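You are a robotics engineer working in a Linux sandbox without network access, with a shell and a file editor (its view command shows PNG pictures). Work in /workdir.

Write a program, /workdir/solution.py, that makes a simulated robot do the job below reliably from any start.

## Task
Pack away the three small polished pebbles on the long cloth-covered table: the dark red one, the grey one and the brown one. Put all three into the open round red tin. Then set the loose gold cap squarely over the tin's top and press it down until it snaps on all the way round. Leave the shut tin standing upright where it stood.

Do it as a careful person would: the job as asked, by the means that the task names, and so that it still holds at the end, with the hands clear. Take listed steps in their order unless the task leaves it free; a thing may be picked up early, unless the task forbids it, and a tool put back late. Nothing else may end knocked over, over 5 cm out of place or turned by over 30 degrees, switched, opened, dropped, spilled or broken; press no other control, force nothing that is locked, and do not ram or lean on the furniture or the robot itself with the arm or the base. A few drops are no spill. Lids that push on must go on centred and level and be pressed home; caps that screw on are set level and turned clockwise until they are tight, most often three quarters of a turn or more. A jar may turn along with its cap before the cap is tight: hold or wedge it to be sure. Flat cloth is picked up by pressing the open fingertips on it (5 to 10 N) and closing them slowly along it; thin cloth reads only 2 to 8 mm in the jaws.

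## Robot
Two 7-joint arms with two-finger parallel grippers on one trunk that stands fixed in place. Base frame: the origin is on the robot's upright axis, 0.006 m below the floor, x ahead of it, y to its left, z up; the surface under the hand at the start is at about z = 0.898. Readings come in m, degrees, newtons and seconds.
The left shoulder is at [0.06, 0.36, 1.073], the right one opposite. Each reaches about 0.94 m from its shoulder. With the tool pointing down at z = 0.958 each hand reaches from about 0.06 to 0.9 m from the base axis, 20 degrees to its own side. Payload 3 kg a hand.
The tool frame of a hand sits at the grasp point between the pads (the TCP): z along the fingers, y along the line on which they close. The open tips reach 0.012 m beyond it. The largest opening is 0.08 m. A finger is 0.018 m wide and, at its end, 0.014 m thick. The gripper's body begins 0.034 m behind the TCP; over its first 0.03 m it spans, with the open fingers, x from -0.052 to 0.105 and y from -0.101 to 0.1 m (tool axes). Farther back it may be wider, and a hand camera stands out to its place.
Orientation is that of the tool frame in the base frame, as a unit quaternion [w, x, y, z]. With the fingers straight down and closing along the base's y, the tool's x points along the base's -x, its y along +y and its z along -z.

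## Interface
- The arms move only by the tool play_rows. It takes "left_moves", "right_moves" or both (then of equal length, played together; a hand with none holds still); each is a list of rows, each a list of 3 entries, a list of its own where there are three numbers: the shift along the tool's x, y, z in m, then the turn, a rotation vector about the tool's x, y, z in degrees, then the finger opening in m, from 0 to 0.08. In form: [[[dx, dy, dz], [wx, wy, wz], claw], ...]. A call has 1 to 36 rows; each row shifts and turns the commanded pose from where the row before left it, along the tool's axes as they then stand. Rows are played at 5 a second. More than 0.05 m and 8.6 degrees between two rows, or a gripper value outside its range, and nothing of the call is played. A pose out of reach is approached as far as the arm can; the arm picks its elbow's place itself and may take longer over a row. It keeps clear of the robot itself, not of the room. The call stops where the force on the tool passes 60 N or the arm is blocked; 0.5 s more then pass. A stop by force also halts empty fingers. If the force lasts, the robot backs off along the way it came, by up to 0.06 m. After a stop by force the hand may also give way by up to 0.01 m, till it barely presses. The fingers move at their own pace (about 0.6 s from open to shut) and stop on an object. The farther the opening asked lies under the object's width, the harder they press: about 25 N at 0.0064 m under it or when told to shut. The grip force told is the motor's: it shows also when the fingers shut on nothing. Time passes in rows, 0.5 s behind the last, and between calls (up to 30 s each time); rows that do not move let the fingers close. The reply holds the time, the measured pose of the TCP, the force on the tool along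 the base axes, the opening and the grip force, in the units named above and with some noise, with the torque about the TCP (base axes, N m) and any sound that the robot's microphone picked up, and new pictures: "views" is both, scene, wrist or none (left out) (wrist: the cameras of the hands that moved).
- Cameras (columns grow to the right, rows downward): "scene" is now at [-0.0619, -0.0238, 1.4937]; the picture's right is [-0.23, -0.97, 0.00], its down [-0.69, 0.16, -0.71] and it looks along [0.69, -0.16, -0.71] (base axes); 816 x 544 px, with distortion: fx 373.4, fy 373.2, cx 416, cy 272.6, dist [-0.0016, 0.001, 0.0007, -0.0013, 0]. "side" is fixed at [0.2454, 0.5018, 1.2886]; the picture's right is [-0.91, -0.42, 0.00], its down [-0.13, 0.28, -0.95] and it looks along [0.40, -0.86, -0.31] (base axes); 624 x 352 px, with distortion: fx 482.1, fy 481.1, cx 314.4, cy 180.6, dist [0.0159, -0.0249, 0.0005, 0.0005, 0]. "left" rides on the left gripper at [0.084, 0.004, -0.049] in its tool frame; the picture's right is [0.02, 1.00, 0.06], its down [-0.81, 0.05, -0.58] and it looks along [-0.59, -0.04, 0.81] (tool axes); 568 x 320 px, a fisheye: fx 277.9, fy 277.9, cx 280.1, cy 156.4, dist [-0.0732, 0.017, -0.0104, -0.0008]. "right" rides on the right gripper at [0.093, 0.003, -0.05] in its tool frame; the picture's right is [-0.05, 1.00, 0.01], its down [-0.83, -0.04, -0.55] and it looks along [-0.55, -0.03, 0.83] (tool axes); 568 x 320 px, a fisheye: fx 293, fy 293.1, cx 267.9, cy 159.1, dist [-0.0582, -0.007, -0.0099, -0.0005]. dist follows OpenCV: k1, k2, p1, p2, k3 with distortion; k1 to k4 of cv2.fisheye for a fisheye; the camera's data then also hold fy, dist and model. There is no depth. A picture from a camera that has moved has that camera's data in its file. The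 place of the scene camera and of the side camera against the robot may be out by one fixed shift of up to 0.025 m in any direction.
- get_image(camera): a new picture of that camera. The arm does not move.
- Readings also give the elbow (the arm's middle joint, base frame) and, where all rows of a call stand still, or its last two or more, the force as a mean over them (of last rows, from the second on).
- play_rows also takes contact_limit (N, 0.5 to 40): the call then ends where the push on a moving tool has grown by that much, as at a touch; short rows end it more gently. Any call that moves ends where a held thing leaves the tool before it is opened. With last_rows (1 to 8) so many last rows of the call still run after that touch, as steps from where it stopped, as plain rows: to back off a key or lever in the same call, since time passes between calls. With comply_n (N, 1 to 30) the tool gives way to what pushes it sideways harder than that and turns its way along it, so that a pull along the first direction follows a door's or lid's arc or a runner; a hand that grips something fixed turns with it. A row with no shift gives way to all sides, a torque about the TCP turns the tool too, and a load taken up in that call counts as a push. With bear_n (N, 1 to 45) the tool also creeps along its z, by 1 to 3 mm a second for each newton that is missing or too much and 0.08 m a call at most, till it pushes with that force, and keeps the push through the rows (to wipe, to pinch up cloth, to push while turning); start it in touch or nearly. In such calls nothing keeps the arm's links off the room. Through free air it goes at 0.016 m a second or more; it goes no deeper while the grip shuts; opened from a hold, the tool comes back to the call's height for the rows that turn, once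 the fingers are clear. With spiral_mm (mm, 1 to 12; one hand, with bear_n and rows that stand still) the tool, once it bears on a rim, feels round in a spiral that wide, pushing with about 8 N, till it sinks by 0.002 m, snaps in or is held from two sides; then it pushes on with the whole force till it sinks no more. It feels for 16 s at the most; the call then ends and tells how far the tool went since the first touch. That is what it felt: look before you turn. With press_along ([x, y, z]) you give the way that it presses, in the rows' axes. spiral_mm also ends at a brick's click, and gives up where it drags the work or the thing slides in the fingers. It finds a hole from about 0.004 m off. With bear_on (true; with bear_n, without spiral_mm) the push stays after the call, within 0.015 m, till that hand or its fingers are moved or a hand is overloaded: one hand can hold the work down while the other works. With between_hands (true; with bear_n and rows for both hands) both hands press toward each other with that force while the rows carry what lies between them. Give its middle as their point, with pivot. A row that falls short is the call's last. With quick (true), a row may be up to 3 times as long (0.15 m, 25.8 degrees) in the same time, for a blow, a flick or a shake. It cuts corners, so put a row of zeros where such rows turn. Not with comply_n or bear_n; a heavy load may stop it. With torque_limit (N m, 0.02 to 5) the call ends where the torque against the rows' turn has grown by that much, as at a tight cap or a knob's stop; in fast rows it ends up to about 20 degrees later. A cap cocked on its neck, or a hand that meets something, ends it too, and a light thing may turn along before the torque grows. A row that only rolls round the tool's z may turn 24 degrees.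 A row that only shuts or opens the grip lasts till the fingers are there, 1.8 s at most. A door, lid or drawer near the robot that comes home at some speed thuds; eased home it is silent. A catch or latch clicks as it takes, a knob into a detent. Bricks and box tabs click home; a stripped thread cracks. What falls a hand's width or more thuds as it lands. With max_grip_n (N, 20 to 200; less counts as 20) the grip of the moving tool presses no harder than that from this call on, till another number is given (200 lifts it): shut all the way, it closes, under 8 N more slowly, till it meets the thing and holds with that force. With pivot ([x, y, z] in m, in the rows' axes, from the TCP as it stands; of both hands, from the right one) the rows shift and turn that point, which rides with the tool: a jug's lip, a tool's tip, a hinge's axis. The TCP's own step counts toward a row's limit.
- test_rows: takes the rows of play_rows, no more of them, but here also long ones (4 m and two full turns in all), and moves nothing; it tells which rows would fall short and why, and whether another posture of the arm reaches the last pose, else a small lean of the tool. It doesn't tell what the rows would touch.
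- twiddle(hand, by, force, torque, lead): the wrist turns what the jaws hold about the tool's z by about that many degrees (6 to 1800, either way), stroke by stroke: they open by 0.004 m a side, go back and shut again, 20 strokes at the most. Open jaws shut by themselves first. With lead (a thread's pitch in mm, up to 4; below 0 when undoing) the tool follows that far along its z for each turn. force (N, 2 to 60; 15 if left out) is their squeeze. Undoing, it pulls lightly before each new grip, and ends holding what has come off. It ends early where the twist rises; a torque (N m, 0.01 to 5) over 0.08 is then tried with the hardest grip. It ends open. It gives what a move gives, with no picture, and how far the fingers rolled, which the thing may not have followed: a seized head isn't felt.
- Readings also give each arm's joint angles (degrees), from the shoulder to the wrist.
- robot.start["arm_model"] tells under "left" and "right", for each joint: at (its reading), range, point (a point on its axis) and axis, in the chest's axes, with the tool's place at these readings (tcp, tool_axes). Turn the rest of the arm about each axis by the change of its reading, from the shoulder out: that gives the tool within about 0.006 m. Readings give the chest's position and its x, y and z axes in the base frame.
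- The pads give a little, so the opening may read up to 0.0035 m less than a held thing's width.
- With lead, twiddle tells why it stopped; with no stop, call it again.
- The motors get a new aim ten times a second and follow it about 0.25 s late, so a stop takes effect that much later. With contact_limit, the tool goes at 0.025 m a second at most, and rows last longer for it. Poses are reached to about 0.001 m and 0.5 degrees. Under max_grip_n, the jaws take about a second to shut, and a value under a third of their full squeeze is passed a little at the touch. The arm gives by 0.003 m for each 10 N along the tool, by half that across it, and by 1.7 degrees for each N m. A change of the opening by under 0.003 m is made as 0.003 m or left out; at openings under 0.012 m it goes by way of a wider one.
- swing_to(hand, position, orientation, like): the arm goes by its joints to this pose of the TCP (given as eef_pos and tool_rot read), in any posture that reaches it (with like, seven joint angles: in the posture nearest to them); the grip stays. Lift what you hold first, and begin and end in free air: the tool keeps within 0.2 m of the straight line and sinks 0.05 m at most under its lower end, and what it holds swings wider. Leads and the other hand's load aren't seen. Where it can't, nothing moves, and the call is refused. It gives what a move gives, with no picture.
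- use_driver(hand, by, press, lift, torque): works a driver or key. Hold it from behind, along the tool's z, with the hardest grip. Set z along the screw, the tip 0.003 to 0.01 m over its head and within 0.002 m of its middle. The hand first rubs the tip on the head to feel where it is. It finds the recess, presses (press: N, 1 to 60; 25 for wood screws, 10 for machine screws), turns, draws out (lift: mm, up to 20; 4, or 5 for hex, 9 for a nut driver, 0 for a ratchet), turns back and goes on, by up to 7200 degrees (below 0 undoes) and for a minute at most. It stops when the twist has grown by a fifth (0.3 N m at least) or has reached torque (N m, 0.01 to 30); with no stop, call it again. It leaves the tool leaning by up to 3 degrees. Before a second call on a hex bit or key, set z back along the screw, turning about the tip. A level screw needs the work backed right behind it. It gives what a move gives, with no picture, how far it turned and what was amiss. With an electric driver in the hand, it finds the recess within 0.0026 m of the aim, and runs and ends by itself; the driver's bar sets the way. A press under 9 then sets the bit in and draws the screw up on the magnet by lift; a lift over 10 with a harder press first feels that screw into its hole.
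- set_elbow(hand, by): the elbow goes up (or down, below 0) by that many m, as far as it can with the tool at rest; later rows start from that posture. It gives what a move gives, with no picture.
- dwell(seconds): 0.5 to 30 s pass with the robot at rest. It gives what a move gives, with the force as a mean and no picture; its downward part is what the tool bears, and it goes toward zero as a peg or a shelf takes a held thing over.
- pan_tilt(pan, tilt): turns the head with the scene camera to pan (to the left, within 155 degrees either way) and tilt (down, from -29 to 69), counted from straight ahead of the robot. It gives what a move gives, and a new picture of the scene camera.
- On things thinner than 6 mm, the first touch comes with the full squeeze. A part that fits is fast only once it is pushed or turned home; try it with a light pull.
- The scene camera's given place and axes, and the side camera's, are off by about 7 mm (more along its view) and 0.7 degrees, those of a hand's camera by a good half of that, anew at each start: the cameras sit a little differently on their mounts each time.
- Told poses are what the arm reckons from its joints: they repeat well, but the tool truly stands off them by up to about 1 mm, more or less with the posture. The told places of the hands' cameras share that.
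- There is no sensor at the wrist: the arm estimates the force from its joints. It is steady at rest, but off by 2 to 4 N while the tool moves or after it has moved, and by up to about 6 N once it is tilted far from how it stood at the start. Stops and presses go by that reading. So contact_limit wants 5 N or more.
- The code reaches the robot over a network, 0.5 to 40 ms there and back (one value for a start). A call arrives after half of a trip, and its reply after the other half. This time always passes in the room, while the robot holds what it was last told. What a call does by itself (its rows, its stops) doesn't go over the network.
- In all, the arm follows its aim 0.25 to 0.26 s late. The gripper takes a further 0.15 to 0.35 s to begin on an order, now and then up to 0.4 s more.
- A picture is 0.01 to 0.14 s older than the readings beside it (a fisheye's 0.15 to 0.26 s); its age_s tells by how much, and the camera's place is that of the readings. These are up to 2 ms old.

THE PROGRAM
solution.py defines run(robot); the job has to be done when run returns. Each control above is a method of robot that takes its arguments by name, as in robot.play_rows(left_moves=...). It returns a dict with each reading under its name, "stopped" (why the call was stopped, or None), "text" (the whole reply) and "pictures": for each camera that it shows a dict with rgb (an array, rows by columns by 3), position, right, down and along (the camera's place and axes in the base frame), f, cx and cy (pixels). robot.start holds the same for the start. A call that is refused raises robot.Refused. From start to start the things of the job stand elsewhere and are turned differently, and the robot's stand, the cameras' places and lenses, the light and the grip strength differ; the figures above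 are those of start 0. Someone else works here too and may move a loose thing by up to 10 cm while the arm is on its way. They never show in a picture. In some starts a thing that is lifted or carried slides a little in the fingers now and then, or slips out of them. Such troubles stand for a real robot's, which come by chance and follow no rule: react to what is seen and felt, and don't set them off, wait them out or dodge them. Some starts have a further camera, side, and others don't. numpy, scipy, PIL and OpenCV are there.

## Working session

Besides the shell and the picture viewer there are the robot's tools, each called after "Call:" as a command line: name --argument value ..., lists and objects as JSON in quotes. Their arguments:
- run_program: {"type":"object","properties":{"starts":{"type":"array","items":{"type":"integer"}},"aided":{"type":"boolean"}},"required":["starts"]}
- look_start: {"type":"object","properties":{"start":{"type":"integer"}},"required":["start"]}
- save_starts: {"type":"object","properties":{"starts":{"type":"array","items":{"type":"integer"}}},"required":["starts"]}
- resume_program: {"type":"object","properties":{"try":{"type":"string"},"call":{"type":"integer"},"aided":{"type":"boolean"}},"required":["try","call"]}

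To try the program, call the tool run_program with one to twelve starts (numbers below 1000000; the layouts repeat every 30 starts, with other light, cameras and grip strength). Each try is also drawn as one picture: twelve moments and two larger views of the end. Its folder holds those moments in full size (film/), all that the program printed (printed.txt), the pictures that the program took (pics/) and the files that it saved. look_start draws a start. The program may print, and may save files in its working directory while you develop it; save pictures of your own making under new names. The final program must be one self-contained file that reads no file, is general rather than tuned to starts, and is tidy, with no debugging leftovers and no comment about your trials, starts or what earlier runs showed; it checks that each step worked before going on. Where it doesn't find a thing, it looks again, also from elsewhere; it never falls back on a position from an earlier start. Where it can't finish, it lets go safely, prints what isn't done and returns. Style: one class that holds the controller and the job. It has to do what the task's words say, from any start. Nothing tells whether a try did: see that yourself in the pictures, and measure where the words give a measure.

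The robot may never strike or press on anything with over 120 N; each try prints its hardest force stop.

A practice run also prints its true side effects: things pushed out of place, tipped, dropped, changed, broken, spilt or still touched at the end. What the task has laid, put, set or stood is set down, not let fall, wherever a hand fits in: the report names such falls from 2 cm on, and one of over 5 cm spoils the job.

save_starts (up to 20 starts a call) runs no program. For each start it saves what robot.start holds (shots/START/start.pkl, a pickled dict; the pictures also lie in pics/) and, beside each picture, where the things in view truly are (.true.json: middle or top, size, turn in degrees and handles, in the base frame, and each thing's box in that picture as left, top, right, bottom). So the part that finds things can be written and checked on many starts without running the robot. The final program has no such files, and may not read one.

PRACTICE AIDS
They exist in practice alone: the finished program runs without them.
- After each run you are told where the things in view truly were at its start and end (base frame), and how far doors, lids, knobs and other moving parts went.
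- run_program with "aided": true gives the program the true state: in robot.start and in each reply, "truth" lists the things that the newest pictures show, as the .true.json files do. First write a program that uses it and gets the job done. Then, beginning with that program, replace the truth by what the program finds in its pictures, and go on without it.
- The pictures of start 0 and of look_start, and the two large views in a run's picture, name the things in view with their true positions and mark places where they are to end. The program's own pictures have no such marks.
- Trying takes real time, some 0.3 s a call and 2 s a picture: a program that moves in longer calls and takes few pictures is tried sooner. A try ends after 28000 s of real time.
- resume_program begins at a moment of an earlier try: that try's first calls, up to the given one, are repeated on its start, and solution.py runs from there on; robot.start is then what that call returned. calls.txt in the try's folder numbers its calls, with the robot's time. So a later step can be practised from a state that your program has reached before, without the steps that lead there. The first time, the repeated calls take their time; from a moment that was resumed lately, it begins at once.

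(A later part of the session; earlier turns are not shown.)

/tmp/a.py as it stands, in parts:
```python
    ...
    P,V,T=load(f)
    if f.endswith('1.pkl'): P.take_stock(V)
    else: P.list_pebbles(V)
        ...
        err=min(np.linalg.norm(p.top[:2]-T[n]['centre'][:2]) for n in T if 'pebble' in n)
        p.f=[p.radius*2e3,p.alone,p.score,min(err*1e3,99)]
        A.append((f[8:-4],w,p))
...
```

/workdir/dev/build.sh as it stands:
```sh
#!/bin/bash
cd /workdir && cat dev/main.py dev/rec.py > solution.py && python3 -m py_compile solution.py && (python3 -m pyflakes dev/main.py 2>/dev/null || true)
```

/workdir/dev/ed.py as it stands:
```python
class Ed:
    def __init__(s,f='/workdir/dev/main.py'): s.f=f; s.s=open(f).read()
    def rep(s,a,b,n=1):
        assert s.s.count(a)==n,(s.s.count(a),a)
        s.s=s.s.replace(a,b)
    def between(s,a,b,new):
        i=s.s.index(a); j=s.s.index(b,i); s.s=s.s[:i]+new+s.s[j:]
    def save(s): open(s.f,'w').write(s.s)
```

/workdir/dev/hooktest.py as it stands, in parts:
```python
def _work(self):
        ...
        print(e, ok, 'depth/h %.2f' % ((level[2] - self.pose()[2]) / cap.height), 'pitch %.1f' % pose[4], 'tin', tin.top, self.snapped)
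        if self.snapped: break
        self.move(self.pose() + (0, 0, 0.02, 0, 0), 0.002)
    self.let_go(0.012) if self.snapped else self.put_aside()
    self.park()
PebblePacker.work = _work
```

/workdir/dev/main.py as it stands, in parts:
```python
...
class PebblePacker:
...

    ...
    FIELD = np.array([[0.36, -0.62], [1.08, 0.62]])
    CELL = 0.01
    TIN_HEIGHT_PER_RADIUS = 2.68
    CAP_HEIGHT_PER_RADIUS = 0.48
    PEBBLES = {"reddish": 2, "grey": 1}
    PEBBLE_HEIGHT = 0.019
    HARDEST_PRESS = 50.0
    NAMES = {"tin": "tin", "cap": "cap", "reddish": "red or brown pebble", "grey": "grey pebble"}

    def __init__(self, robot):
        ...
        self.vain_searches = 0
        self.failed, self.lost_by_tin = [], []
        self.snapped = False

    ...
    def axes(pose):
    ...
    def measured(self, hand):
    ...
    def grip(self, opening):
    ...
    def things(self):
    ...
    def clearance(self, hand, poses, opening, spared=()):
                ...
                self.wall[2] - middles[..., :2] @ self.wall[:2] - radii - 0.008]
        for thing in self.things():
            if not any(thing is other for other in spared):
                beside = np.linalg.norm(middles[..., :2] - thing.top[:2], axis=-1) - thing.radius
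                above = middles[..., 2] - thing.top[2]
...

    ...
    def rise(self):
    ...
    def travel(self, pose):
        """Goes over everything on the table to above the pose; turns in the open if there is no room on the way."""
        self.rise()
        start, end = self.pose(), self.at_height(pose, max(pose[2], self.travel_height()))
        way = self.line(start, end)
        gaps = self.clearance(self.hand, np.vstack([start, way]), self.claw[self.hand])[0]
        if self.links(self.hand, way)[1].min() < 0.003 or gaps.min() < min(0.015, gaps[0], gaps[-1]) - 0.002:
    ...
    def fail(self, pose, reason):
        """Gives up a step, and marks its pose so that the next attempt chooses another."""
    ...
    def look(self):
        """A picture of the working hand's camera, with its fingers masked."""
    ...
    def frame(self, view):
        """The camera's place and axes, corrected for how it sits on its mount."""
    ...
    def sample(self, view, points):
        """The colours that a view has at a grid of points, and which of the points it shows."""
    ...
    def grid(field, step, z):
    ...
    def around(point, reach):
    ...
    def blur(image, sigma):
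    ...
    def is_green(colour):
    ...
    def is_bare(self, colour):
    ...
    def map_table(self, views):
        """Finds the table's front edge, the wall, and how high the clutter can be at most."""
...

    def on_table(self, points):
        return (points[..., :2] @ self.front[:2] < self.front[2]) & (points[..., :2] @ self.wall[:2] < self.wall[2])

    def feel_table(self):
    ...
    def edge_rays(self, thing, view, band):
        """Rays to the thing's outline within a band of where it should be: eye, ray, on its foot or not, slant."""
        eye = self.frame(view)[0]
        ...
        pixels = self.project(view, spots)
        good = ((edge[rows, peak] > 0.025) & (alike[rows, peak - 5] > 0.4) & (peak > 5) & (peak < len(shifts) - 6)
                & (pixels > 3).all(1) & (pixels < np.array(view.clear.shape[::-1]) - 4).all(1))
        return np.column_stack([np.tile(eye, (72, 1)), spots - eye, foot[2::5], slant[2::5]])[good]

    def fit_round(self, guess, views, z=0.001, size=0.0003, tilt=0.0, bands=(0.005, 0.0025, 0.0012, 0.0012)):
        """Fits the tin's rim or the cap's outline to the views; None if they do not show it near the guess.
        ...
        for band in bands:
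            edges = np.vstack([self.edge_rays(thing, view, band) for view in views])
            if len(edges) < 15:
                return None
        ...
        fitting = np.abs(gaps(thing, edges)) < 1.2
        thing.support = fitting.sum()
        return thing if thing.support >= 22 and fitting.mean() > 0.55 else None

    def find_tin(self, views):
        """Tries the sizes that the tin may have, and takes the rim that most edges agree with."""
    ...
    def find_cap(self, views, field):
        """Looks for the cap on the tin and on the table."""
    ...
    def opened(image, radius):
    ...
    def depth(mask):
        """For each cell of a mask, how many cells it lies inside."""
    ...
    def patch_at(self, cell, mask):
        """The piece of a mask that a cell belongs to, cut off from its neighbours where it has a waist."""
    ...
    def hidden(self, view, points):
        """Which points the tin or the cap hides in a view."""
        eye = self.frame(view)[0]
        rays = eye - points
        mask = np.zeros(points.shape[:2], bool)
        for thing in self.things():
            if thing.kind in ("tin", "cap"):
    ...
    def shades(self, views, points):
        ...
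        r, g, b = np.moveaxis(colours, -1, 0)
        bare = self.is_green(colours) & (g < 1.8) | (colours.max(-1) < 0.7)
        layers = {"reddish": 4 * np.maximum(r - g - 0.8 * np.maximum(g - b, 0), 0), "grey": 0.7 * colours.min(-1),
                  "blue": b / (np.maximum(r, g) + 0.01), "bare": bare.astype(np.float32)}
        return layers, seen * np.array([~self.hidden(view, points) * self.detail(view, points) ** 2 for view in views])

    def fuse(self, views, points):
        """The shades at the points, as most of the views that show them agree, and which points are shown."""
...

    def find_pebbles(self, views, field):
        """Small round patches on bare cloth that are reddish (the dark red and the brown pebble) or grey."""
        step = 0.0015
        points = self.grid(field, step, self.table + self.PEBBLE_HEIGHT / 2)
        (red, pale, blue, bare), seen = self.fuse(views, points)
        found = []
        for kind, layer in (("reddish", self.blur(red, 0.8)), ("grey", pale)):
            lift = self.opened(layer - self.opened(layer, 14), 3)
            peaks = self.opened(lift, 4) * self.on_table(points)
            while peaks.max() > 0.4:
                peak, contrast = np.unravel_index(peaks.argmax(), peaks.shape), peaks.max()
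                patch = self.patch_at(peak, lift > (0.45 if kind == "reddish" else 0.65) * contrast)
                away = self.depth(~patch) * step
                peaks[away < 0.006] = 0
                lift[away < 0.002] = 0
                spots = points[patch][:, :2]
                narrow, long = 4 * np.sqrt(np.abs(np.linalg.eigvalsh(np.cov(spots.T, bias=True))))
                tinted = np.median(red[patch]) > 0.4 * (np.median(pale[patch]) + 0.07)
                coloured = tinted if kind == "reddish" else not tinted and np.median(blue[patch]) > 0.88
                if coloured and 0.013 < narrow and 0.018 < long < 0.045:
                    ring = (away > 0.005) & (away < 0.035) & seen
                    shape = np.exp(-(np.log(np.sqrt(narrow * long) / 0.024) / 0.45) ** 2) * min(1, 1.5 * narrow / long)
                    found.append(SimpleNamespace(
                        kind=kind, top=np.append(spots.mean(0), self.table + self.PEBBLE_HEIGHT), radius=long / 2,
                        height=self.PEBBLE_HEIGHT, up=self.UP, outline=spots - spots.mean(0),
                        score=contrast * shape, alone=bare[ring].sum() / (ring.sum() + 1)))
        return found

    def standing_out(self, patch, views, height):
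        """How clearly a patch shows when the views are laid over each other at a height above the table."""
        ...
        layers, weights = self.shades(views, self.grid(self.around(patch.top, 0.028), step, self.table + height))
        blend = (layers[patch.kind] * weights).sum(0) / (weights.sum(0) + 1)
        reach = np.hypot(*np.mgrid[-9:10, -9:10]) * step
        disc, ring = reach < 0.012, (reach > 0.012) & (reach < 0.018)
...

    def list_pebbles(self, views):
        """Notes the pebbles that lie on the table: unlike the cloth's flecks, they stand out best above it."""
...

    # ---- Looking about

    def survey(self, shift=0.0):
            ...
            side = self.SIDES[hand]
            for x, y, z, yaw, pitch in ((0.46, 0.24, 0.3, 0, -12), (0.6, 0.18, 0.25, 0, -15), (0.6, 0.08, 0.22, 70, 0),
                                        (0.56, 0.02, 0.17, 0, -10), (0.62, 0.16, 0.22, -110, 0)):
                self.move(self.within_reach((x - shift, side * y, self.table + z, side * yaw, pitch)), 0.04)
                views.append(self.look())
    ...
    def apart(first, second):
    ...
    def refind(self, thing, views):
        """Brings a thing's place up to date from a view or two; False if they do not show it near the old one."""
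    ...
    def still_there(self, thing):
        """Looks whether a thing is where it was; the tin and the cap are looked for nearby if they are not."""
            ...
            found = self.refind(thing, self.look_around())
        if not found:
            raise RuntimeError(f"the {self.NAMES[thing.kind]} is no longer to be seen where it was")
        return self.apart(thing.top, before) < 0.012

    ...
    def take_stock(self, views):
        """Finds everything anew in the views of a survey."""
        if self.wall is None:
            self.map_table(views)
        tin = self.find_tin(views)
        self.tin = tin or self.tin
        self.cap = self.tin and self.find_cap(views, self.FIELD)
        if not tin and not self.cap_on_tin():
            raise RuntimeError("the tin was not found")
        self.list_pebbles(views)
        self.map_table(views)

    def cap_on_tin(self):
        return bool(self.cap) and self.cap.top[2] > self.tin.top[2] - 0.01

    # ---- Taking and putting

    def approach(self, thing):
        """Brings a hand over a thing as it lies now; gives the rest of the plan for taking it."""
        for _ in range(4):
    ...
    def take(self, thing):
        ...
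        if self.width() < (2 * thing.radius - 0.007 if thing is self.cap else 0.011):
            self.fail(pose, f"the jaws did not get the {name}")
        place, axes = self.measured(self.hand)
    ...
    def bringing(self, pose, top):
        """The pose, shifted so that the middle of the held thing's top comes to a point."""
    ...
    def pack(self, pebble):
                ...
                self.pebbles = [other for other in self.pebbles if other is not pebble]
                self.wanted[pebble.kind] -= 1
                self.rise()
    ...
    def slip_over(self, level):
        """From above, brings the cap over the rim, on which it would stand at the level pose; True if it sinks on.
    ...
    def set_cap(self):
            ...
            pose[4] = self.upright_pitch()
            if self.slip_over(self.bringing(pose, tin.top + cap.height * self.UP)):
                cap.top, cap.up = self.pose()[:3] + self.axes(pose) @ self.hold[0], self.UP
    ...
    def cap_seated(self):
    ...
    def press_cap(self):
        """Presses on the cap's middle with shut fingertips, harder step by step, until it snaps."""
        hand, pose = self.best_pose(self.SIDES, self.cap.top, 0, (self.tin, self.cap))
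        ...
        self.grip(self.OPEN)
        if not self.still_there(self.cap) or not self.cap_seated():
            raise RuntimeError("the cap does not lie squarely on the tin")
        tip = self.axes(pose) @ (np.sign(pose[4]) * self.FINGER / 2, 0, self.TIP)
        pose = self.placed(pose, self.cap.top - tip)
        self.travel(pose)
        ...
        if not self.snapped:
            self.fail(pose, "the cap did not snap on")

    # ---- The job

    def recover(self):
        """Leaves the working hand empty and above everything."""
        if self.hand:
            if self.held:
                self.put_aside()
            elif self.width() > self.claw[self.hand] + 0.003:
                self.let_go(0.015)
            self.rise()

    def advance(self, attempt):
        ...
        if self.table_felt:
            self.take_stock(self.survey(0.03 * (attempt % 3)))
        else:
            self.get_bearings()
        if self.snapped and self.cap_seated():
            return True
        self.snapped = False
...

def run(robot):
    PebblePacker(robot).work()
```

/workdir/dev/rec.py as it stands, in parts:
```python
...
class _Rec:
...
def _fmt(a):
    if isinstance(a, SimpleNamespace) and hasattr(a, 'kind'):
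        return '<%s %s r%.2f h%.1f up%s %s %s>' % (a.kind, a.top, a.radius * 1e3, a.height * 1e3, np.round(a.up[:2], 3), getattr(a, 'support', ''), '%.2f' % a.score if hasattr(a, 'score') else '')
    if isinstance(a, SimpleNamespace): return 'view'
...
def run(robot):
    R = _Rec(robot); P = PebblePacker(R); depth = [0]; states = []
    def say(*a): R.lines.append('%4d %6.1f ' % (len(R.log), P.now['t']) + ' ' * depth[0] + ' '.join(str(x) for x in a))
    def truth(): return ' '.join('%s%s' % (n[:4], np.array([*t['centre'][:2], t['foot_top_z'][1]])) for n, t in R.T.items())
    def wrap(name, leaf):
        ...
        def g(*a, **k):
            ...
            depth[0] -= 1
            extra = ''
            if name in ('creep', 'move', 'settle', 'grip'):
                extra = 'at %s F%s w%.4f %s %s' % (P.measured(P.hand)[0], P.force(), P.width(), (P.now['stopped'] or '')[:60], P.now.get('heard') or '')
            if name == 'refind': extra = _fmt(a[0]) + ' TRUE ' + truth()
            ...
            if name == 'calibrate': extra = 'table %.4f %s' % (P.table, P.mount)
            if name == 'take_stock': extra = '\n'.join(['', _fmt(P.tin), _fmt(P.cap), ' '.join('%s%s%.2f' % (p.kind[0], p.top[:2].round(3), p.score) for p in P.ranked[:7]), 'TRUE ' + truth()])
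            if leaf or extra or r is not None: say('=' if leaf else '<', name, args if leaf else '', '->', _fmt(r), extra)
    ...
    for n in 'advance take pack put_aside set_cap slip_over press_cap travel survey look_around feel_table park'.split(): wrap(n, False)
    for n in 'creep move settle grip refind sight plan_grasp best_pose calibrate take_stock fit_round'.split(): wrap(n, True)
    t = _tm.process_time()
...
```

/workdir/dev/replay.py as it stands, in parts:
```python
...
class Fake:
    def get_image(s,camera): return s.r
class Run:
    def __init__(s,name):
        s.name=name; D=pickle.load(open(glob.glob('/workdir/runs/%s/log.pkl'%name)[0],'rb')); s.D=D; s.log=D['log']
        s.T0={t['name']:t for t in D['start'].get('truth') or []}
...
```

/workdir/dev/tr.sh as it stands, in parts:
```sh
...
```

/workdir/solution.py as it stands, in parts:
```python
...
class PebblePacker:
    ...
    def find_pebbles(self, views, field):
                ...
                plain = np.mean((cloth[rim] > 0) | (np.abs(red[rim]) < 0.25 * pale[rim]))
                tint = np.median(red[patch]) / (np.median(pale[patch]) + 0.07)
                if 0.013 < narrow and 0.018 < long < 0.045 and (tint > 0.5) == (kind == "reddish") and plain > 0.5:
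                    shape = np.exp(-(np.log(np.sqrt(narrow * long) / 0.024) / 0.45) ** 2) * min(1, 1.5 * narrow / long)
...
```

```bash
cd /workdir && cat > /tmp/e.py <<'E'
from ed import Ed
e=Ed()
e.rep('''        """Which points the tin or the cap hides in a view."""
        eye = self.frame(view)[0]
        rays = eye - points
        mask = np.zeros(points.shape[:2], bool)
''','''        """Which points a view shows against the floor, or in line with the tin or the cap."""
        eye = self.frame(view)[0]
        rays = eye - points
        mask = np.ones(points.shape[:2], bool)
        for z in (self.table, self.table - 0.1):
            mask &= (points + rays * (z - points[..., 2:]) / rays[..., 2:])[..., :2] @ self.front[:2] > self.front[2]
''')
e.rep('''        bare = self.is_green(colours) & (g < 1.8) | (colours.max(-1) < 0.7)
        layers = {"reddish": 4 * np.maximum(r - g - 0.8 * np.maximum(g - b, 0), 0), "grey": 0.7 * colours.min(-1),
                  "blue": b / (np.maximum(r, g) + 0.01), "bare": bare.astype(np.float32)}
''','''        layers = {"reddish": 3 * np.maximum(r - g - 0.2 * np.maximum(g - b, 0), 0), "grey": 0.7 * colours.min(-1),
                  "blue": b / (np.maximum(r, g) + 0.01), "bare": self.is_bare(colours).astype(np.float32)}
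''')
e.rep("peaks = self.opened(lift, 4) * self.on_table(points)","peaks = self.opened(lift, 4) * self.on_table(points, 0.01)")
e.rep('''    def on_table(self, points):
        return (points[..., :2] @ self.front[:2] < self.front[2]) & (points[..., :2] @ self.wall[:2] < self.wall[2])
''','''    def on_table(self, points, overhang=0.0):
        flat = points[..., :2]
        return (flat @ self.front[:2] < self.front[2] + overhang) & (flat @ self.wall[:2] < self.wall[2])
''')
e.rep("tinted = np.median(red[patch]) > 0.4 * (np.median(pale[patch]) + 0.07)\n                coloured = tinted if kind == \"reddish\" else not tinted and np.median(blue[patch]) > 0.88",
      "tint = np.median(red[patch]) / (np.median(pale[patch]) + 0.07)\n                coloured = 0.3 < tint < 4 if kind == \"reddish\" else tint < 0.3 and np.median(blue[patch]) > 0.88")
e.rep("0.018 < long < 0.045","0.018 < long < 0.05")
e.rep("score=contrast * shape, alone=","tint=tint, score=contrast * shape, alone=")
e.rep('''            for x, y, z, yaw, pitch in ((0.46, 0.24, 0.3, 0, -12), (0.6, 0.18, 0.25, 0, -15), (0.6, 0.08, 0.22, 70, 0),
                                        (0.56, 0.02, 0.17, 0, -10), (0.62, 0.16, 0.22, -110, 0)):
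''','''            for x, y, z, yaw, pitch in self.SURVEY:
''')
e.rep('''    CELL = 0.01
''','''    CELL = 0.01
    SURVEY = ((0.46, 0.24, 0.3, 0, -12), (0.6, 0.18, 0.25, 0, -15), (0.6, 0.08, 0.22, 70, 0), (0.56, 0.02, 0.17, 0, -10),
              (0.63, 0.08, 0.24, -140, -20), (0.6, 0.3, 0.27, -110, -30))
''')
# coverage
e.rep('''        """Rays to the thing's outline within a band of where it should be: eye, ray, on its foot or not, slant."""''',
'''        """Rays to the thing's outline near where it should be: eye, ray, on its foot or not, slant, found or not."""''')
e.rep('''        good = ((edge[rows, peak] > 0.025) & (alike[rows, peak - 5] > 0.4) & (peak > 5) & (peak < len(shifts) - 6)
                & (pixels > 3).all(1) & (pixels < np.array(view.clear.shape[::-1]) - 4).all(1))
        return np.column_stack([np.tile(eye, (72, 1)), spots - eye, foot[2::5], slant[2::5]])[good]
''','''        found = (edge[rows, peak] > 0.025) & (alike[rows, peak - 5] > 0.4) & (peak > 5) & (peak < len(shifts) - 6)
        shown = (pixels > 3).all(1) & (pixels < np.array(view.clear.shape[::-1]) - 4).all(1)
        shown &= found | self.sample(view, spots[None])[1][0]
        return np.column_stack([np.tile(eye, (72, 1)), spots - eye, foot[2::5], slant[2::5], found])[shown]
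''')
e.rep('''            edges = np.vstack([self.edge_rays(thing, view, band) for view in views])
''','''            outline = np.vstack([self.edge_rays(thing, view, band) for view in views])
            edges = outline[outline[:, 8] > 0]
''')
e.rep('''        thing.support = fitting.sum()
''','''        thing.support = fitting.sum()
        thing.share, thing.fit = thing.support / len(outline), fitting.mean()
''')
e.save()
E
./py /tmp/e.py
sed -i 's/p.f=\[p.radius\*2e3,/p.f=[p.tint,p.radius*2e3,/' /tmp/a.py
(./py /tmp/a.py > /tmp/a.out 2>&1 &)
cat > dev/t11.py <<'E'
from replay import *
R={}
def rec(key,th,name,n,truth):
    if th is None: R.setdefault(key+' none',[]).append((name,n)); return
    ok=abs(th.radius-truth.radius)<0.0015 and np.linalg.norm(th.top[:2]-truth.top[:2])<0.03
    R.setdefault(key+(' ok' if ok else ' FALSE'),[]).append((round(th.share,2),int(th.support),round(th.fit,2),name[9:],n))
for d in sorted(glob.glob('/workdir/runs/'+sys.argv[1])):
    name=d.split('/')[-1]; r=Run(name); tin0=None
    for k,(what,n,st) in enumerate(r.D['states']):
        if n>240: break
        P=r.state(k)
        if what=='take_stock':
            V=r.views(P,n,10 if int(name[:3])<12 else 12); t=P.find_tin(V)
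            if tin0 is None: P.tin=t; tin0=t; cap0=P.find_cap(V,P.FIELD)
            rec('survey tin',t,name,n,tin0); P.tin=P.tin or t
            c=P.find_cap(V,P.FIELD); on=copy.copy(cap0); on.top=P.tin.top
            rec('survey cap'+' on'*P.snapped,c,name,n,on if P.snapped else cap0)
        elif what=='refind' and not P.snapped:
            V=r.views(P,n,1); here=P.measured(P.hand)[0]
            if P.held is not P.cap and P.apart(here,P.cap.top)<0.02: rec('close cap'+' on'*int(P.cap_on_tin()),P.find_cap(V,P.around(P.cap.top,0.2)),name,n,P.cap)
            elif P.apart(here,P.tin.top)<0.02:
                t=P.tin; rec('close tin'+' w cap'*(P.held is P.cap),t if P.refind(t,V) else None,name,n,tin0)
                if P.held is not P.cap:
                    j=next(j for j in range(n,n+30) if r.log[j][0]=='get_image'); rec('mouth',P.fit_round(t,r.views(P,j+1,1)),name,j+1,tin0)
        elif what=='sight':
            P.robot.r=r.log[n][2]; place,axes=P.measured(P.hand); P.cap.top,P.cap.up=place+axes@P.hold[0],axes@P.hold[1]
            rec('sight',P.fit_round(P.cap,[P.look()],0.002,0.0001,0.05,(0.01,0.005,0.0025,0.0012,0.0012)),name,n,P.cap)
for k in sorted(R):
    print(k,len(R[k]),str(sorted(R[k])[:5] if 'ok' in k else sorted(R[k])[-14:]).replace('np.float64',''),'minsupport',min(x[1] for x in R[k]))
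E
sed -i 's/if what==.take_stock.:/if what=="take_stock" and P.wall is None: continue\n        if what=="take_stock":/' dev/t11.py
time ./py dev/t11.py '011*'; cat /tmp/a.out
```

```text
close cap none 3 [('011_start31', 218), ('011_start31', 227), ('011_start31', 238)] minsupport 218
close cap ok 22 [((0.6), 43, (0.86), '42', 143), ((0.64), 46, (1.0), '39', 141), ((0.68), 49, (0.96), '49', 145), ((0.71), 51, (0.94), '43', 141), ((0.71), 51, (1.0), '39', 137)] minsupport 43
close cap on ok 13 [((0.72), 52, (0.93), '39', 167), ((0.79), 57, (0.93), '35', 172), ((0.79), 57, (0.98), '43', 207), ((0.83), 60, (0.97), '49', 177), ((0.86), 62, (0.97), '42', 174)] minsupport 52
close tin ok 36 [((0.84), 43, (1.0), '43', 101), ((0.86), 38, (1.0), '49', 110), ((0.86), 44, (0.98), '49', 58), ((0.87), 45, (1.0), '43', 53), ((0.87), 47, (1.0), '43', 79)] minsupport 38
close tin w cap FALSE 4 [((0.32), 23, (0.88), '42', 234), ((0.36), 26, (0.96), '42', 238), ((0.36), 26, (0.96), '42', 240), ((0.4), 29, (0.97), '42', 236)] minsupport 23
close tin w cap ok 13 [((0.33), 24, (1.0), '42', 153), ((0.35), 25, (1.0), '43', 150), ((0.36), 26, (1.0), '43', 167), ((0.4), 29, (1.0), '43', 184), ((0.47), 34, (1.0), '31', 153)] minsupport 24
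mouth ok 36 [((0.74), 32, (1.0), '38', 108), ((0.77), 30, (1.0), '39', 105), ((0.81), 39, (1.0), '42', 56), ((0.82), 32, (0.97), '38', 55), ((0.82), 32, (1.0), '33', 56)] minsupport 30
sight ok 13 [((0.67), 31, (0.86), '43', 168), ((0.78), 36, (0.97), '39', 151), ((0.78), 43, (1.0), '38', 153), ((0.79), 37, (0.95), '43', 151), ((0.8), 32, (0.84), '49', 160)] minsupport 31
survey cap ok 28 [((0.2), 95, (1.0), '39', 36), ((0.23), 98, (1.0), '39', 134), ((0.27), 121, (1.0), '42', 36), ((0.28), 127, (1.0), '41', 212), ((0.28), 142, (1.0), '31', 36)] minsupport 95
survey cap on ok 10 [((0.47), 237, (1.0), '39', 208), ((0.55), 336, (0.97), '40', 206), ((0.58), 315, (1.0), '33', 209), ((0.6), 391, (0.98), '38', 215), ((0.65), 282, (1.0), '35', 215)] minsupport 171
survey tin FALSE 2 [((0.09), 36, (1.0), '42', 215), ((0.18), 88, (1.0), '31', 214)] minsupport 36
survey tin none 8 [('011_start33', 209), ('011_start35', 215), ('011_start38', 215), ('011_start39', 208), ('011_start40', 206), ('011_start45', 208), ('011_start46', 204), ('011_start49', 219)] minsupport 204
survey tin ok 28 [((0.3), 92, (1.0), '49', 142), ((0.32), 181, (1.0), '39', 134), ((0.33), 195, (0.99), '39', 36), ((0.4), 160, (1.0), '49', 36), ((0.43), 125, (1.0), '43', 133)] minsupport 92
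real	3m1.782s
user	2m51.592s
sys	0m8.240s
```

```bash
cd /workdir && sleep 20; cat /tmp/a.out; dev/tr.sh 011_start43 149 209 'sight|refind|slip_over|creep|best_pose' 170
```

```text
long alone score err
grey ['quar'] 18
[[ 0.   23.65  0.61  0.7   0.45]
 [ 0.   26.13  0.82  0.76  0.8 ]
 [ 0.   28.84  0.98  0.98  1.86]
 [ 0.05 34.89  1.    1.35  4.47]]
reddish ['garn'] 18
[[ 1.06 22.06  0.83  0.68  0.28]
 [ 1.21 24.29  0.95  0.76  1.09]
 [ 1.66 25.96  1.    0.93  1.7 ]
 [ 2.24 30.43  1.    1.21 21.45]]
reddish ['jasp'] 19
[[ 0.97 23.57  0.55  0.6   0.43]
 [ 1.09 24.9   0.59  0.82  0.7 ]
 [ 1.3  27.69  0.94  0.96  1.78]
 [ 1.71 42.93  1.    1.17  5.38]]
grey ['garn', 'jasp'] 0
reddish ['quar'] 0
grey
12_2 [0.88 0.17] [ 0.05 28.12  0.48  0.53 99.  ]
38_1 [0.44 0.61] [ 0.   26.26  0.62  0.48 99.  ]
12_1 [0.89 0.17] [ 0.05 22.63  0.54  0.44 99.  ]
0_1 [ 0.79 -0.49] [ 0.19 30.9   0.58  0.43 99.  ]
7_1 [0.48 0.61] [ 0.   25.64  0.66  0.42 99.  ]
41_2 [0.78 0.2 ] [ 0.04 23.11  0.58  0.41 99.  ]
39_2 [0.59 0.03] [ 0.   27.03  0.82  0.41 62.81]
43_2 [0.68 0.04] [ 0.   25.1   0.91  0.41 56.38]
6_2 [0.68 0.15] [ 0.   27.84  0.91  0.41 53.82]
46_2 [0.86 0.19] [ 0.09 27.88  0.51  0.41 58.28]
43_1 [0.68 0.04] [ 0.   26.88  0.91  0.4  55.8 ]
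43_2 [0.59 0.03] [ 0.   28.88  0.83  0.4  98.91]
reddish
43_2 [0.93 0.6 ] [ 3.48 31.03  0.51  0.99 99.  ]
0_1 [0.63 0.37] [ 2.25 24.08  0.54  0.67 99.  ]
43_1 [0.92 0.59] [ 2.99 23.69  0.44  0.58 99.  ]
0_2 [0.63 0.37] [ 2.14 33.54  0.5   0.58 99.  ]
41_1 [ 0.75 -0.22] [ 2.26 26.53  0.6   0.55 99.  ]
45_2 [0.66 0.35] [ 1.88 20.75  0.46  0.54 99.  ]
12_1 [0.69 0.53] [ 3.48 38.53  0.48  0.51 99.  ]
2_2 [0.79 0.61] [ 3.99 37.86  0.52  0.5  99.  ]
weak true
010_start12_1 jasp [0.73 0.41] [ 0.97 42.93  0.59  0.6   3.71]
011_start33_1 garn [ 0.63 -0.18] [ 1.11 23.53  1.    0.68  1.64]
011_start43_1 quar [ 0.63 -0.11] [ 0.   29.89  1.    0.7   1.27]
010_start2_1 garn [0.53 0.07] [ 1.26 28.58  0.83  0.72  1.91]
011_start31_1 quar [ 0.45 -0.25] [ 0.   32.46  0.96  0.75  0.85]
010_start7_1 quar [0.86 0.08] [ 0.   28.81  0.97  0.77  2.08]
 150 272.4 = refind True <tin [0.7708 -0.0217 1.0948] r32.40 h84.4 25 > TRUE 
 152 273.6 = sight -> None [-0.0011 0.0005 0.0018 0.3605 0.0093 -0.9327] TRUE 
 152 273.6 > slip_over [0.771 -0.0211 1.1129 201.1877 -21.1342]
 154 276.9 = creep [0.7603 -0.0253 1.1236 201.1877 -33.1342] -> True at [0.7604 -0.0246 1.1236] F[-0.7 0.7 1.5] w0.0673 
 157 281.6 = creep [0.7603 -0.0253 1.1162 201.1877 -33.1342] 0.001 8 -> True at [0.7606 -0.0254 1.1163] F[-0.8 1. 1.1] w0.0673 
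 158 284.7 = creep [0.7696 -0.0217 1.1162 201.1877 -33.1342] 0.001 8 -> True at [0.7703 -0.0223 1.1168] F[-1.6 0.5 -0.7] w0.0673 
 159 286.6 = creep [0.7719 -0.0208 1.113 201.1877 -27.1342] 0.001 8 -> True at [0.7728 -0.0208 1.1129] F[-1.3 0.9 -0.7] w0.0673 
 160 288.6 = creep [0.7738 -0.02 1.1095 201.1877 -21.1342] 0.001 8 -> True at [0.7741 -0.0203 1.1127] F[-1.8 0.5 3.9] w0.0673 
 161 290.3 = creep [0.771 -0.0211 1.1079 201.1877 -21.1342] 0.001 8 -> True at [0.772 -0.0219 1.1121] F[0.2 1.4 5.5] w0.0673 
 164 295.7 = creep [0.771 -0.0211 1.0939 201.1877 -21.1342] 0.001 -> False at [0.7713 -0.0213 1.106 ] F[-1.6 0.6 1.2] w0.0673   
 164 295.7 < slip_over -> False 
 164 295.7 = best_pose [right,[0.7708 -0.0217 1.0992 164.7106 -21.1342]] 
 167 299.1 = refind True <tin [0.7722 -0.0213 1.0944] r32.24 h84.0 26 > TRUE 
 169 300.3 = sight -> None [-0.0018 0. 0.0017 0.2828 -0.0352 -0.9585] TRUE 
 169 300.3 > slip_over [0.7734 -0.0216 1.1126 164.7106 -16.4378]
 171 303.6 = creep [0.7622 -0.0185 1.1234 164.7106 -28.4378] -> True at [0.7628 -0.0183 1.1228] F[-1. 0.9 1.2] w0.0673 
 174 308.3 = creep [0.7622 -0.0185 1.1161 164.7106 -28.4378] 0.001 8 -> True at [0.7622 -0.0182 1.1163] F[-1.9 0.8 1.2] w0.0673 
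 175 311.2 = creep [0.7719 -0.0212 1.1161 164.7106 -28.4378] 0.001 8 -> True at [0.7721 -0.0215 1.1169] F[-2.4 2.2 -0.4] w0.0673 
 176 313.1 = creep [0.7742 -0.0218 1.1127 164.7106 -22.4378] 0.001 8 -> True at [0.7748 -0.0217 1.1133] F[-1.9 1. 0. ] w0.0673 
 177 315.1 = creep [0.7763 -0.0224 1.1092 164.7106 -16.4378] 0.001 8 -> True at [0.776 -0.0223 1.1111] F[-2.7 1.3 2.8] w0.0673 
 178 316.8 = creep [0.7734 -0.0216 1.1075 164.7106 -16.4378] 0.001 8 -> True at [0.7741 -0.0221 1.1109] F[-1.6 0.2 4.7] w0.0673 
 181 321.8 = creep [0.7734 -0.0216 1.0935 164.7106 -16.4378] 0.001 -> False at [0.7737 -0.0213 1.11 ] F[-2.1 0.4 1.1] w0.0673   
 181 321.8 < slip_over -> False 
 181 321.8 = best_pose [right,[0.7722 -0.0213 1.0984 219.4296 -16.4378]] 
 184 325.6 = refind True <tin [0.7748 -0.0229 1.0943] r32.22 h83.9 29 > TRUE 
 186 326.8 = sight -> None [-0.0019 0.0004 0.0018 0.2122 -0.034 -0.9766] TRUE 
 186 326.8 > slip_over [0.7757 -0.0217 1.1126 219.4296 -12.2566]
 188 330.1 = creep [0.7668 -0.0291 1.1235 219.4296 -24.2566] -> True at [0.7675 -0.0292 1.124 ] F[-0.9 2.6 0.7] w0.0673 
 193 337.1 = creep [0.7668 -0.0291 1.1161 219.4296 -24.2566] 0.001 8 -> True at [0.7666 -0.0295 1.1165] F[-0.5 1. 0.6] w0.0673 
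 194 340.0 = creep [0.7745 -0.0227 1.1161 219.4296 -24.2566] 0.001 8 -> True at [0.7738 -0.0234 1.1166] F[-1.3 0.4 0. ] w0.0673 
 195 341.9 = creep [0.7764 -0.0212 1.1128 219.4296 -18.2566] 0.001 8 -> True at [0.7758 -0.0217 1.1127] F[-0.8 1.1 0.3] w0.0673 
 196 343.8 = creep [0.778 -0.0198 1.1092 219.4296 -12.2566] 0.001 8 -> True at [0.7775 -0.0203 1.109 ] F[-1.3 0.4 -1. ] w0.0673 
 197 345.5 = creep [0.7757 -0.0217 1.1075 219.4296 -12.2566] 0.001 8 -> True at [0.7758 -0.0221 1.1077] F[-1. 0.7 -0.1] w0.0673 
 199 349.9 = creep [0.7757 -0.0217 1.0935 219.4296 -12.2566] 0.001 -> False at [0.7744 -0.0222 1.1022] F[-0.3 -0.1 3.3] w0.0673   
 199 349.9 < slip_over -> True 
 201 353.1 = best_pose [left,[0.7735 -0.0234 1.1147 -203.9985 -25. ]] 
 207 372.1 = refind True <cap [0.7742 -0.0245 1.0999] r33.74 h16.0 up[0.027 -0.001] 57 > TRUE 
```

```bash
cd /workdir && cat > /tmp/e.py <<'E'
from ed import Ed
e=Ed()
e.rep("tint=tint, score=contrast * shape, alone=bare[ring].sum() / (ring.sum() + 1)","tint=tint, score=contrast * shape, unred=(red[ring] < 0.3).mean(), plain=((red[ring] < 0.3)&((bare[ring]>0)|(np.abs(blue[ring]-0.95)<0.15))).mean(), alone=bare[ring].sum() / (ring.sum() + 1)")
e.rep(" * min(1, patch.alone / 0.55) ** 2","")
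e.save()
E
./py /tmp/e.py
cat > /tmp/a.py <<'E'
from replay import *
from multiprocessing import Pool
cv2.setNumThreads(1)
def one(f):
    A=[]
    P,V,T=load(f)
    if f.endswith('1.pkl') or '42' in f: P.take_stock(V)
    else: P.map_table(V); P.list_pebbles(V)
    got=[which(p,T)+p.kind[0] for p in P.ranked]
    if f.endswith('1.pkl') and not {'garnr','jaspr','quarg'}<=set(got): print('MISS',f,got)
    for p in P.ranked:
        w=which(p,T) if f.endswith('1.pkl') or '41' in f else 'F'
        A.append((f[8:-4],w,p))
    return A
A=sum(Pool(2).map(one,sorted(glob.glob('/tmp/sv/%s*_[12].pkl'%''.join(sys.argv[1:])))),[])
pickle.dump(A,open('/tmp/cands.pkl','wb'))
E
cat > /tmp/b.py <<'E'
from replay import *
A=pickle.load(open('/tmp/cands.pkl','rb'))
for _,_,p in A: p.f=[getattr(p,k,0) for k in ('tint','alone','unred','plain','score')]
for kind,names in(('grey',['quar']),('reddish',['garn','jasp'])):
    F=np.array([p.f for _,w,p in A if p.kind==kind and w in names]); print(kind,names,len(F))
    if len(F): print(np.percentile(F,[0,10,50,100],axis=0))
for kind,c in(('grey',16),('reddish',16)):
    print(kind)
    for n,w,p in sorted([a for a in A if a[1]=='F' and a[2].kind==kind],key=lambda a:-a[2].score*getattr(a[2],'plain',1)**2)[:c]: print(n[9:],p.top[:2],np.array(p.f))
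E
time ./py /tmp/a.py; ./py /tmp/b.py
```

```text
grey ['quar'] 18
[[0.   0.61 0.97 0.95 0.7 ]
 [0.   0.82 1.   0.97 0.76]
 [0.   0.98 1.   1.   0.98]
 [0.05 1.   1.   1.   1.35]]
reddish ['garn', 'jasp'] 37
[[0.97 0.55 1.   0.91 0.6 ]
 [1.1  0.77 1.   0.93 0.79]
 [1.36 0.99 1.   0.99 0.95]
 [2.24 1.   1.   1.   1.21]]
grey
45_1 [ 1.   -0.57] [0.   0.   1.   1.   1.87]
45_1 [ 0.97 -0.43] [0.05 0.   1.   1.   1.68]
45_1 [ 0.95 -0.38] [0.04 0.   1.   1.   0.9 ]
41_1 [ 1.01 -0.6 ] [0.   0.   0.99 0.99 0.89]
45_1 [ 0.97 -0.38] [0.05 0.   1.   1.   0.79]
12_2 [0.88 0.17] [0.05 0.48 1.   1.   0.7 ]
31_1 [0.88 0.17] [0.   0.32 1.   1.   0.67]
31_1 [0.89 0.15] [0.02 0.28 1.   1.   0.64]
43_2 [0.88 0.17] [0.05 0.32 1.   1.   0.58]
35_1 [0.92 0.53] [0.   0.35 0.86 0.74 0.97]
43_1 [0.88 0.2 ] [0.05 0.28 1.   1.   0.52]
39_2 [0.91 0.16] [0.   0.32 1.   1.   0.5 ]
45_1 [ 0.93 -0.38] [0.05 0.   1.   1.   0.48]
12_2 [0.99 0.4 ] [0.01 0.03 1.   0.91 0.58]
46_2 [0.86 0.19] [0.09 0.51 1.   1.   0.47]
42_2 [0.89 0.22] [0.08 0.35 0.99 0.99 0.47]
reddish
45_2 [0.95 0.61] [2.17 0.48 0.9  0.7  0.77]
12_1 [0.69 0.53] [3.48 0.48 0.8  0.71 0.68]
40_1 [0.41 0.46] [1.78 0.39 0.98 0.85 0.48]
38_1 [0.47 0.44] [1.2  0.37 0.97 0.82 0.46]
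43_2 [0.93 0.6 ] [3.48 0.51 0.56 0.51 1.15]
4_2 [0.45 0.48] [1.91 0.32 0.97 0.65 0.63]
45_2 [0.94 0.58] [2.69 0.4  0.86 0.59 0.75]
2_2 [0.49 0.41] [1.35 0.37 0.96 0.77 0.42]
0_2 [0.52 0.33] [1.14 0.32 0.93 0.74 0.45]
35_2 [0.94 0.55] [0.43 0.39 1.   0.85 0.32]
33_1 [0.67 0.43] [2.72 0.42 0.7  0.55 0.74]
2_2 [0.79 0.61] [3.99 0.52 0.88 0.61 0.57]
0_1 [0.63 0.37] [2.25 0.54 0.68 0.55 0.69]
43_2 [0.53 0.4 ] [0.61 0.37 0.9  0.74 0.37]
38_2 [0.46 0.44] [1.12 0.32 1.   0.74 0.37]
41_1 [ 0.75 -0.22] [2.26 0.6  0.62 0.6  0.55]
real	1m53.305s
user	3m12.343s
sys	0m6.098s
```

```bash
cd /workdir && grep -h "snap" runs/01[01]*/trace.txt | grep move | sed -E 's/.*F\[/F[/' | tr '\n' ';'; cat > /tmp/e.py <<'E'
from ed import Ed
e=Ed()
e.between("    def find_pebbles(","    def standing_out(",'''    def find_pebbles(self, views, field):
        """Small round patches on a plain ground that are reddish (the dark red and the brown pebble) or grey."""
        step = 0.0015
        points = self.grid(field, step, self.table + self.PEBBLE_HEIGHT / 2)
        (red, pale, blue, bare), seen = self.fuse(views, points)
        plain = (red < 0.3) & ((bare > 0) | (np.abs(blue - 0.95) < 0.15))
        found = []
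        for kind, layer, share, ground in (("reddish", self.blur(red, 0.8), 0.45, plain / 0.9),
                                           ("grey", pale, 0.65, bare / 0.6)):
            lift = self.opened(layer - self.opened(layer, 14), 3)
            peaks = self.opened(lift, 4) * self.on_table(points, 0.01)
            while peaks.max() > 0.35:
                peak, contrast = np.unravel_index(peaks.argmax(), peaks.shape), peaks.max()
                patch = self.patch_at(peak, lift > share * contrast)
                away = self.depth(~patch) * step
                peaks[away < 0.006] = lift[away < 0.002] = 0
                spots, ring = points[patch][:, :2], (away > 0.005) & (away < 0.035) & seen
                narrow, long = 4 * np.sqrt(np.abs(np.linalg.eigvalsh(np.cov(spots.T, bias=True))))
                tint = np.median(red[patch]) / (np.median(pale[patch]) + 0.07)
                coloured = 0.3 < tint < 4 if kind == "reddish" else tint < 0.3 and np.median(blue[patch]) > 0.88
                if coloured and narrow > 0.013 and 0.018 < long < 0.05:
                    shape = np.exp(-(np.log(np.sqrt(narrow * long) / 0.024) / 0.45) ** 2) * min(1, 1.5 * narrow / long)
                    found.append(SimpleNamespace(
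                        kind=kind, top=np.append(spots.mean(0), self.table + self.PEBBLE_HEIGHT), radius=long / 2,
                        height=self.PEBBLE_HEIGHT, up=self.UP, outline=spots - spots.mean(0), score=contrast * shape,
                        alone=min(1, ground[ring].sum() / (ring.sum() + 1)) ** 3))
        return found

''')
e.between("    def list_pebbles(","    # ---- Looking about",'''    def rank_pebbles(self, views):
        """What may be a pebble, the likeliest first: unlike the cloth's flecks, pebbles stand out best above it."""
        found = self.find_pebbles(views, self.FIELD)
        for patch in found:
            flat, raised = (self.standing_out(patch, views, height) for height in (0, 0.6 * self.PEBBLE_HEIGHT))
            misses = sum(self.apart(patch.top, place) < 0.012 for place in self.missed)
            patch.score = np.sqrt(patch.score * raised) * min(1, raised / flat) * patch.alone * 0.88 ** misses
        return sorted(found, key=lambda patch: -patch.score)

    def list_pebbles(self, views):
        """Notes the pebbles on the table: those still wanted, and any that went beside the tin."""
        found = self.rank_pebbles(views)
        self.pebbles = []
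        for kind, count in self.PEBBLES.items():
            alike = [p for p in found if p.kind == kind and p.score > 0.55 - 0.04 * min(self.vain_searches, 3)][:count]
            self.pebbles += [p for rank, p in enumerate(alike)
                             if rank < self.wanted[kind] or p.score > 0.62 and self.apart(p.top, self.tin.top) < 0.3]

''')
e.rep("(weights.sum(0) + 1)\n","(weights.sum(0) + 100 ** 2)\n")
e.rep("self.failed, self.lost_by_tin = [], []","self.failed, self.missed, self.lost_by_tin = [], [], []")
e.rep('''        thing.share, thing.fit = thing.support / len(outline), fitting.mean()
        return thing if thing.support >= 22 and fitting.mean() > 0.55 else None''','''        thing.share, thing.fit = thing.support / len(outline), fitting.mean()
        return thing if thing.support >= max(20, 0.55 * len(edges), (0.12 if is_cap else 0.2) * len(outline)) else None''')
e.between('''        if self.wall is None:
            self.map_table(views)
        tin =''','''    def cap_on_tin(''','''        self.map_table(views)
        self.cap = self.tin and self.find_cap(views, self.FIELD)
        if self.cap_seated():
            self.tin.top[:2] = self.cap.top[:2]
        elif not self.cap_on_tin():
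            tin = self.find_tin(views)
            if not tin:
                raise RuntimeError("the tin was not found")
            self.tin = tin
            self.cap = self.cap or self.find_cap(views, self.FIELD)
            self.list_pebbles(views)
        cells = self.grid(self.FIELD, self.CELL, 0)[..., :2]
        for thing in self.things():
            self.relief[np.linalg.norm(cells - thing.top[:2], axis=-1) < thing.radius + thing.height] = 0

''')
e.rep('''        for thing in self.things():
            self.relief[np.linalg.norm(points[..., :2] - thing.top[:2], axis=-1) < thing.radius + thing.height] = 0
''','')
e.rep('''        if not found:
            raise RuntimeError(f"the {self.NAMES[thing.kind]} is no longer''','''        if not found:
            self.missed.append(before)
            raise RuntimeError(f"the {self.NAMES[thing.kind]} is no longer''')
e.rep('''            self.fail(pose, f"the jaws did not get the {name}")''','''            self.missed.append(thing.top)
            self.fail(pose, f"the jaws did not get the {name}")''')
e.rep("self.wanted[pebble.kind] -= 1","self.wanted[pebble.kind] = max(0, self.wanted[pebble.kind] - 1)")
e.rep("if self.slip_over(self.bringing(pose, tin.top + cap.height * self.UP)):","if self.slip_over(self.bringing(pose, tin.top + cap.height * self.UP)) or self.snapped:")
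e.rep('''        """Presses on the cap's middle with shut fingertips, harder step by step, until it snaps."""''','''        """Presses on the cap's middle, harder step by step, until it snaps; False if it does not lie fit for that."""''')
e.rep('''        if not self.still_there(self.cap) or not self.cap_seated():
            raise RuntimeError("the cap does not lie squarely on the tin")
''','''        self.still_there(self.cap)
        if not self.cap_seated():
            return False
''')
e.rep('''            self.fail(pose, "the cap did not snap on")
''','''            self.fail(pose, "the cap did not snap on")
        return True

    def shut(self):
        for _ in range(4):
            if self.cap_on_tin() and self.press_cap() or self.snapped:
                self.rise()
                self.grip(self.OPEN)
                self.still_there(self.cap)
                return
            self.set_cap()
''')
e.between('''        if self.snapped and self.cap_seated():
            return True''','''def run(robot)''','''        if self.snapped:
            return self.cap_seated()
        if self.pebbles:
            for pebble in sorted(self.pebbles, key=lambda pebble: self.apart(pebble.top, self.tin.top)):
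                self.pack(pebble)
        elif any(self.wanted.values()):
            self.vain_searches += 1
            if self.vain_searches >= 3:
                self.wanted = {kind: max(0, n - self.lost_by_tin.count(kind)) for kind, n in self.wanted.items()}
                self.lost_by_tin = []
            raise RuntimeError("not all of the pebbles were found")
        elif not self.cap:
            raise RuntimeError("the cap was not found")
        else:
            self.shut()
        return self.snapped and self.cap_seated()

    def attempt(self, step, *arguments):
        try:
            return step(*arguments)
        except (RuntimeError, self.robot.Refused) as setback:
            print("Setback:", setback)
            self.aim = {hand: self.measured(hand) for hand in self.SIDES}
            return False

    def work(self):
        done = False
        for count in range(self.ROUNDS):
            done = self.attempt(self.recover) and self.attempt(self.advance, count)
            if done:
                break
        if self.attempt(self.recover):
            self.attempt(self.park)
        if done:
            print("The three pebbles are in the tin and its cap has snapped on.")
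        else:
            print(f"Not done: the tin is not seen to be shut; pebbles left out: {sum(self.wanted.values())}.")


''')
e.rep('''            self.rise()

    def advance(self, attempt):''','''            self.rise()
        return True

    def advance(self, count):''')
e.rep("0.03 * (attempt % 3)","0.03 * (count % 3)")
e.rep("    HARDEST_PRESS = 50.0\n","    HARDEST_PRESS = 50.0\n    ROUNDS = 16\n")
e.save()
e=Ed('/workdir/dev/rec.py')
e.rep("for p in P.ranked[:7]","for p in ranked[:7]")
e.rep("states = []\n","states = []; ranked = []\n")
e.rep("            extra = ''\n","            extra = ''\n            if name == 'rank_pebbles': ranked[:] = r; return r\n")
e.rep("take_stock fit_round'","take_stock fit_round rank_pebbles'")
e.rep("getattr(a, 'support', '')","'%d/%.2f' % (a.support, getattr(a, 'share', 0)) if hasattr(a, 'support') else ''")
e.save()
E
./py /tmp/e.py; dev/build.sh; awk 'length>120' dev/main.py
```

```text
F[ 0.   0.7 18.4] w0.0000  snap;F[ 1.6 -0.3 14. ] w0.0000  snap;F[-1.5  2.4 40.9] w0.0000  snap;F[-4.2 -2.1 27.4] w0.0000  snap;F[-2.8 -1.2 27.7] w0.0000  snap;F[-2.5  1.4 25.9] w0.0000  snap;F[ 1.2  0.4 22.4] w0.0000  snap;F[-0.1 -1.1 38. ] w0.0000  snap;F[-2.1 -0.4 36.8] w0.0000  snap;F[-0.4  0.3 41.4] w0.0000  snap;F[-1.4 -0.3 23.8] w0.0000  snap;F[0.4 0.3 2.4] w0.0677 stopped in row 6 (right hand): the force on the tool changed snap;F[-0.2  0.9 11. ] w0.0000  snap;F[0.4 0.9 0.3] w0.0752 stopped in row 3 (left hand): the force on the tool changed  snap;F[ 0.1  0.9 -0.8] w0.0752 stopped in row 7 (left hand): the force on the tool changed  snap;F[-2.3  0.6 21.1] w0.0000  snap;F[ 0.8 -0.7 15.8] w0.0000  snap;F[-1.3  0.5 25.3] w0.0000  snap;F[ 0.9  0.5 12.7] w0.0000  snap;    SURVEY = ((0.46, 0.24, 0.3, 0, -12), (0.6, 0.18, 0.25, 0, -15),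 (0.6, 0.08, 0.22, 70, 0), (0.56, 0.02, 0.17, 0, -10),
            options.append((rise[front] - rise[wall], np.append(-normal, -marks[front]), np.append(normal, marks[wall])))
```

Call:
save_starts --starts '[60,61,62,63,64,65,66,67,68,69,70,71,72,73,74,75,76,77,78,79]'

```text
shots/60: start.pkl, pics/000_scene.true.json, pics/000_right.true.json, pics/000_left.true.json, pics/000_side.true.json
shots/61: start.pkl, pics/000_scene.true.json, pics/000_right.true.json, pics/000_left.true.json, pics/000_side.true.json
shots/62: start.pkl, pics/000_scene.true.json, pics/000_right.true.json, pics/000_left.true.json, pics/000_side.true.json
shots/63: start.pkl, pics/000_scene.true.json, pics/000_right.true.json, pics/000_left.true.json, pics/000_side.true.json
shots/64: start.pkl, pics/000_scene.true.json, pics/000_right.true.json, pics/000_left.true.json, pics/000_side.true.json
shots/65: start.pkl, pics/000_scene.true.json, pics/000_right.true.json, pics/000_left.true.json, pics/000_side.true.json
shots/66: start.pkl, pics/000_scene.true.json, pics/000_right.true.json, pics/000_left.true.json, pics/000_side.true.json
shots/67: start.pkl, pics/000_scene.true.json, pics/000_right.true.json, pics/000_left.true.json, pics/000_side.true.json
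shots/68: start.pkl, pics/000_scene.true.json, pics/000_right.true.json, pics/000_left.true.json, pics/000_side.true.json
shots/69: start.pkl, pics/000_scene.true.json, pics/000_right.true.json, pics/000_left.true.json, pics/000_side.true.json
shots/70: start.pkl, pics/000_scene.true.json, pics/000_right.true.json, pics/000_left.true.json, pics/000_side.true.json
shots/71: start.pkl, pics/000_scene.true.json, pics/000_right.true.json, pics/000_left.true.json, pics/000_side.true.json
shots/72: start.pkl, pics/000_scene.true.json, pics/000_right.true.json, pics/000_left.true.json, pics/000_side.true.json
shots/73: start.pkl, pics/000_scene.true.json, pics/000_right.true.json, pics/000_left.true.json, pics/000_side.true.json
shots/74: start.pkl, pics/000_scene.true.json, pics/000_right.true.json, pics/000_left.true.json, pics/000_side.true.json
shots/75: start.pkl, pics/000_scene.true.json, pics/000_right.true.json, pics/000_left.true.json, pics/000_side.true.json
shots/76: start.pkl, pics/000_scene.true.json, pics/000_right.true.json, pics/000_left.true.json, pics/000_side.true.json
shots/77: start.pkl, pics/000_scene.true.json, pics/000_right.true.json, pics/000_left.true.json, pics/000_side.true.json
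shots/78: start.pkl, pics/000_scene.true.json, pics/000_right.true.json, pics/000_left.true.json, pics/000_side.true.json
shots/79: start.pkl, pics/000_scene.true.json, pics/000_right.true.json, pics/000_left.true.json, pics/000_side.true.json
```

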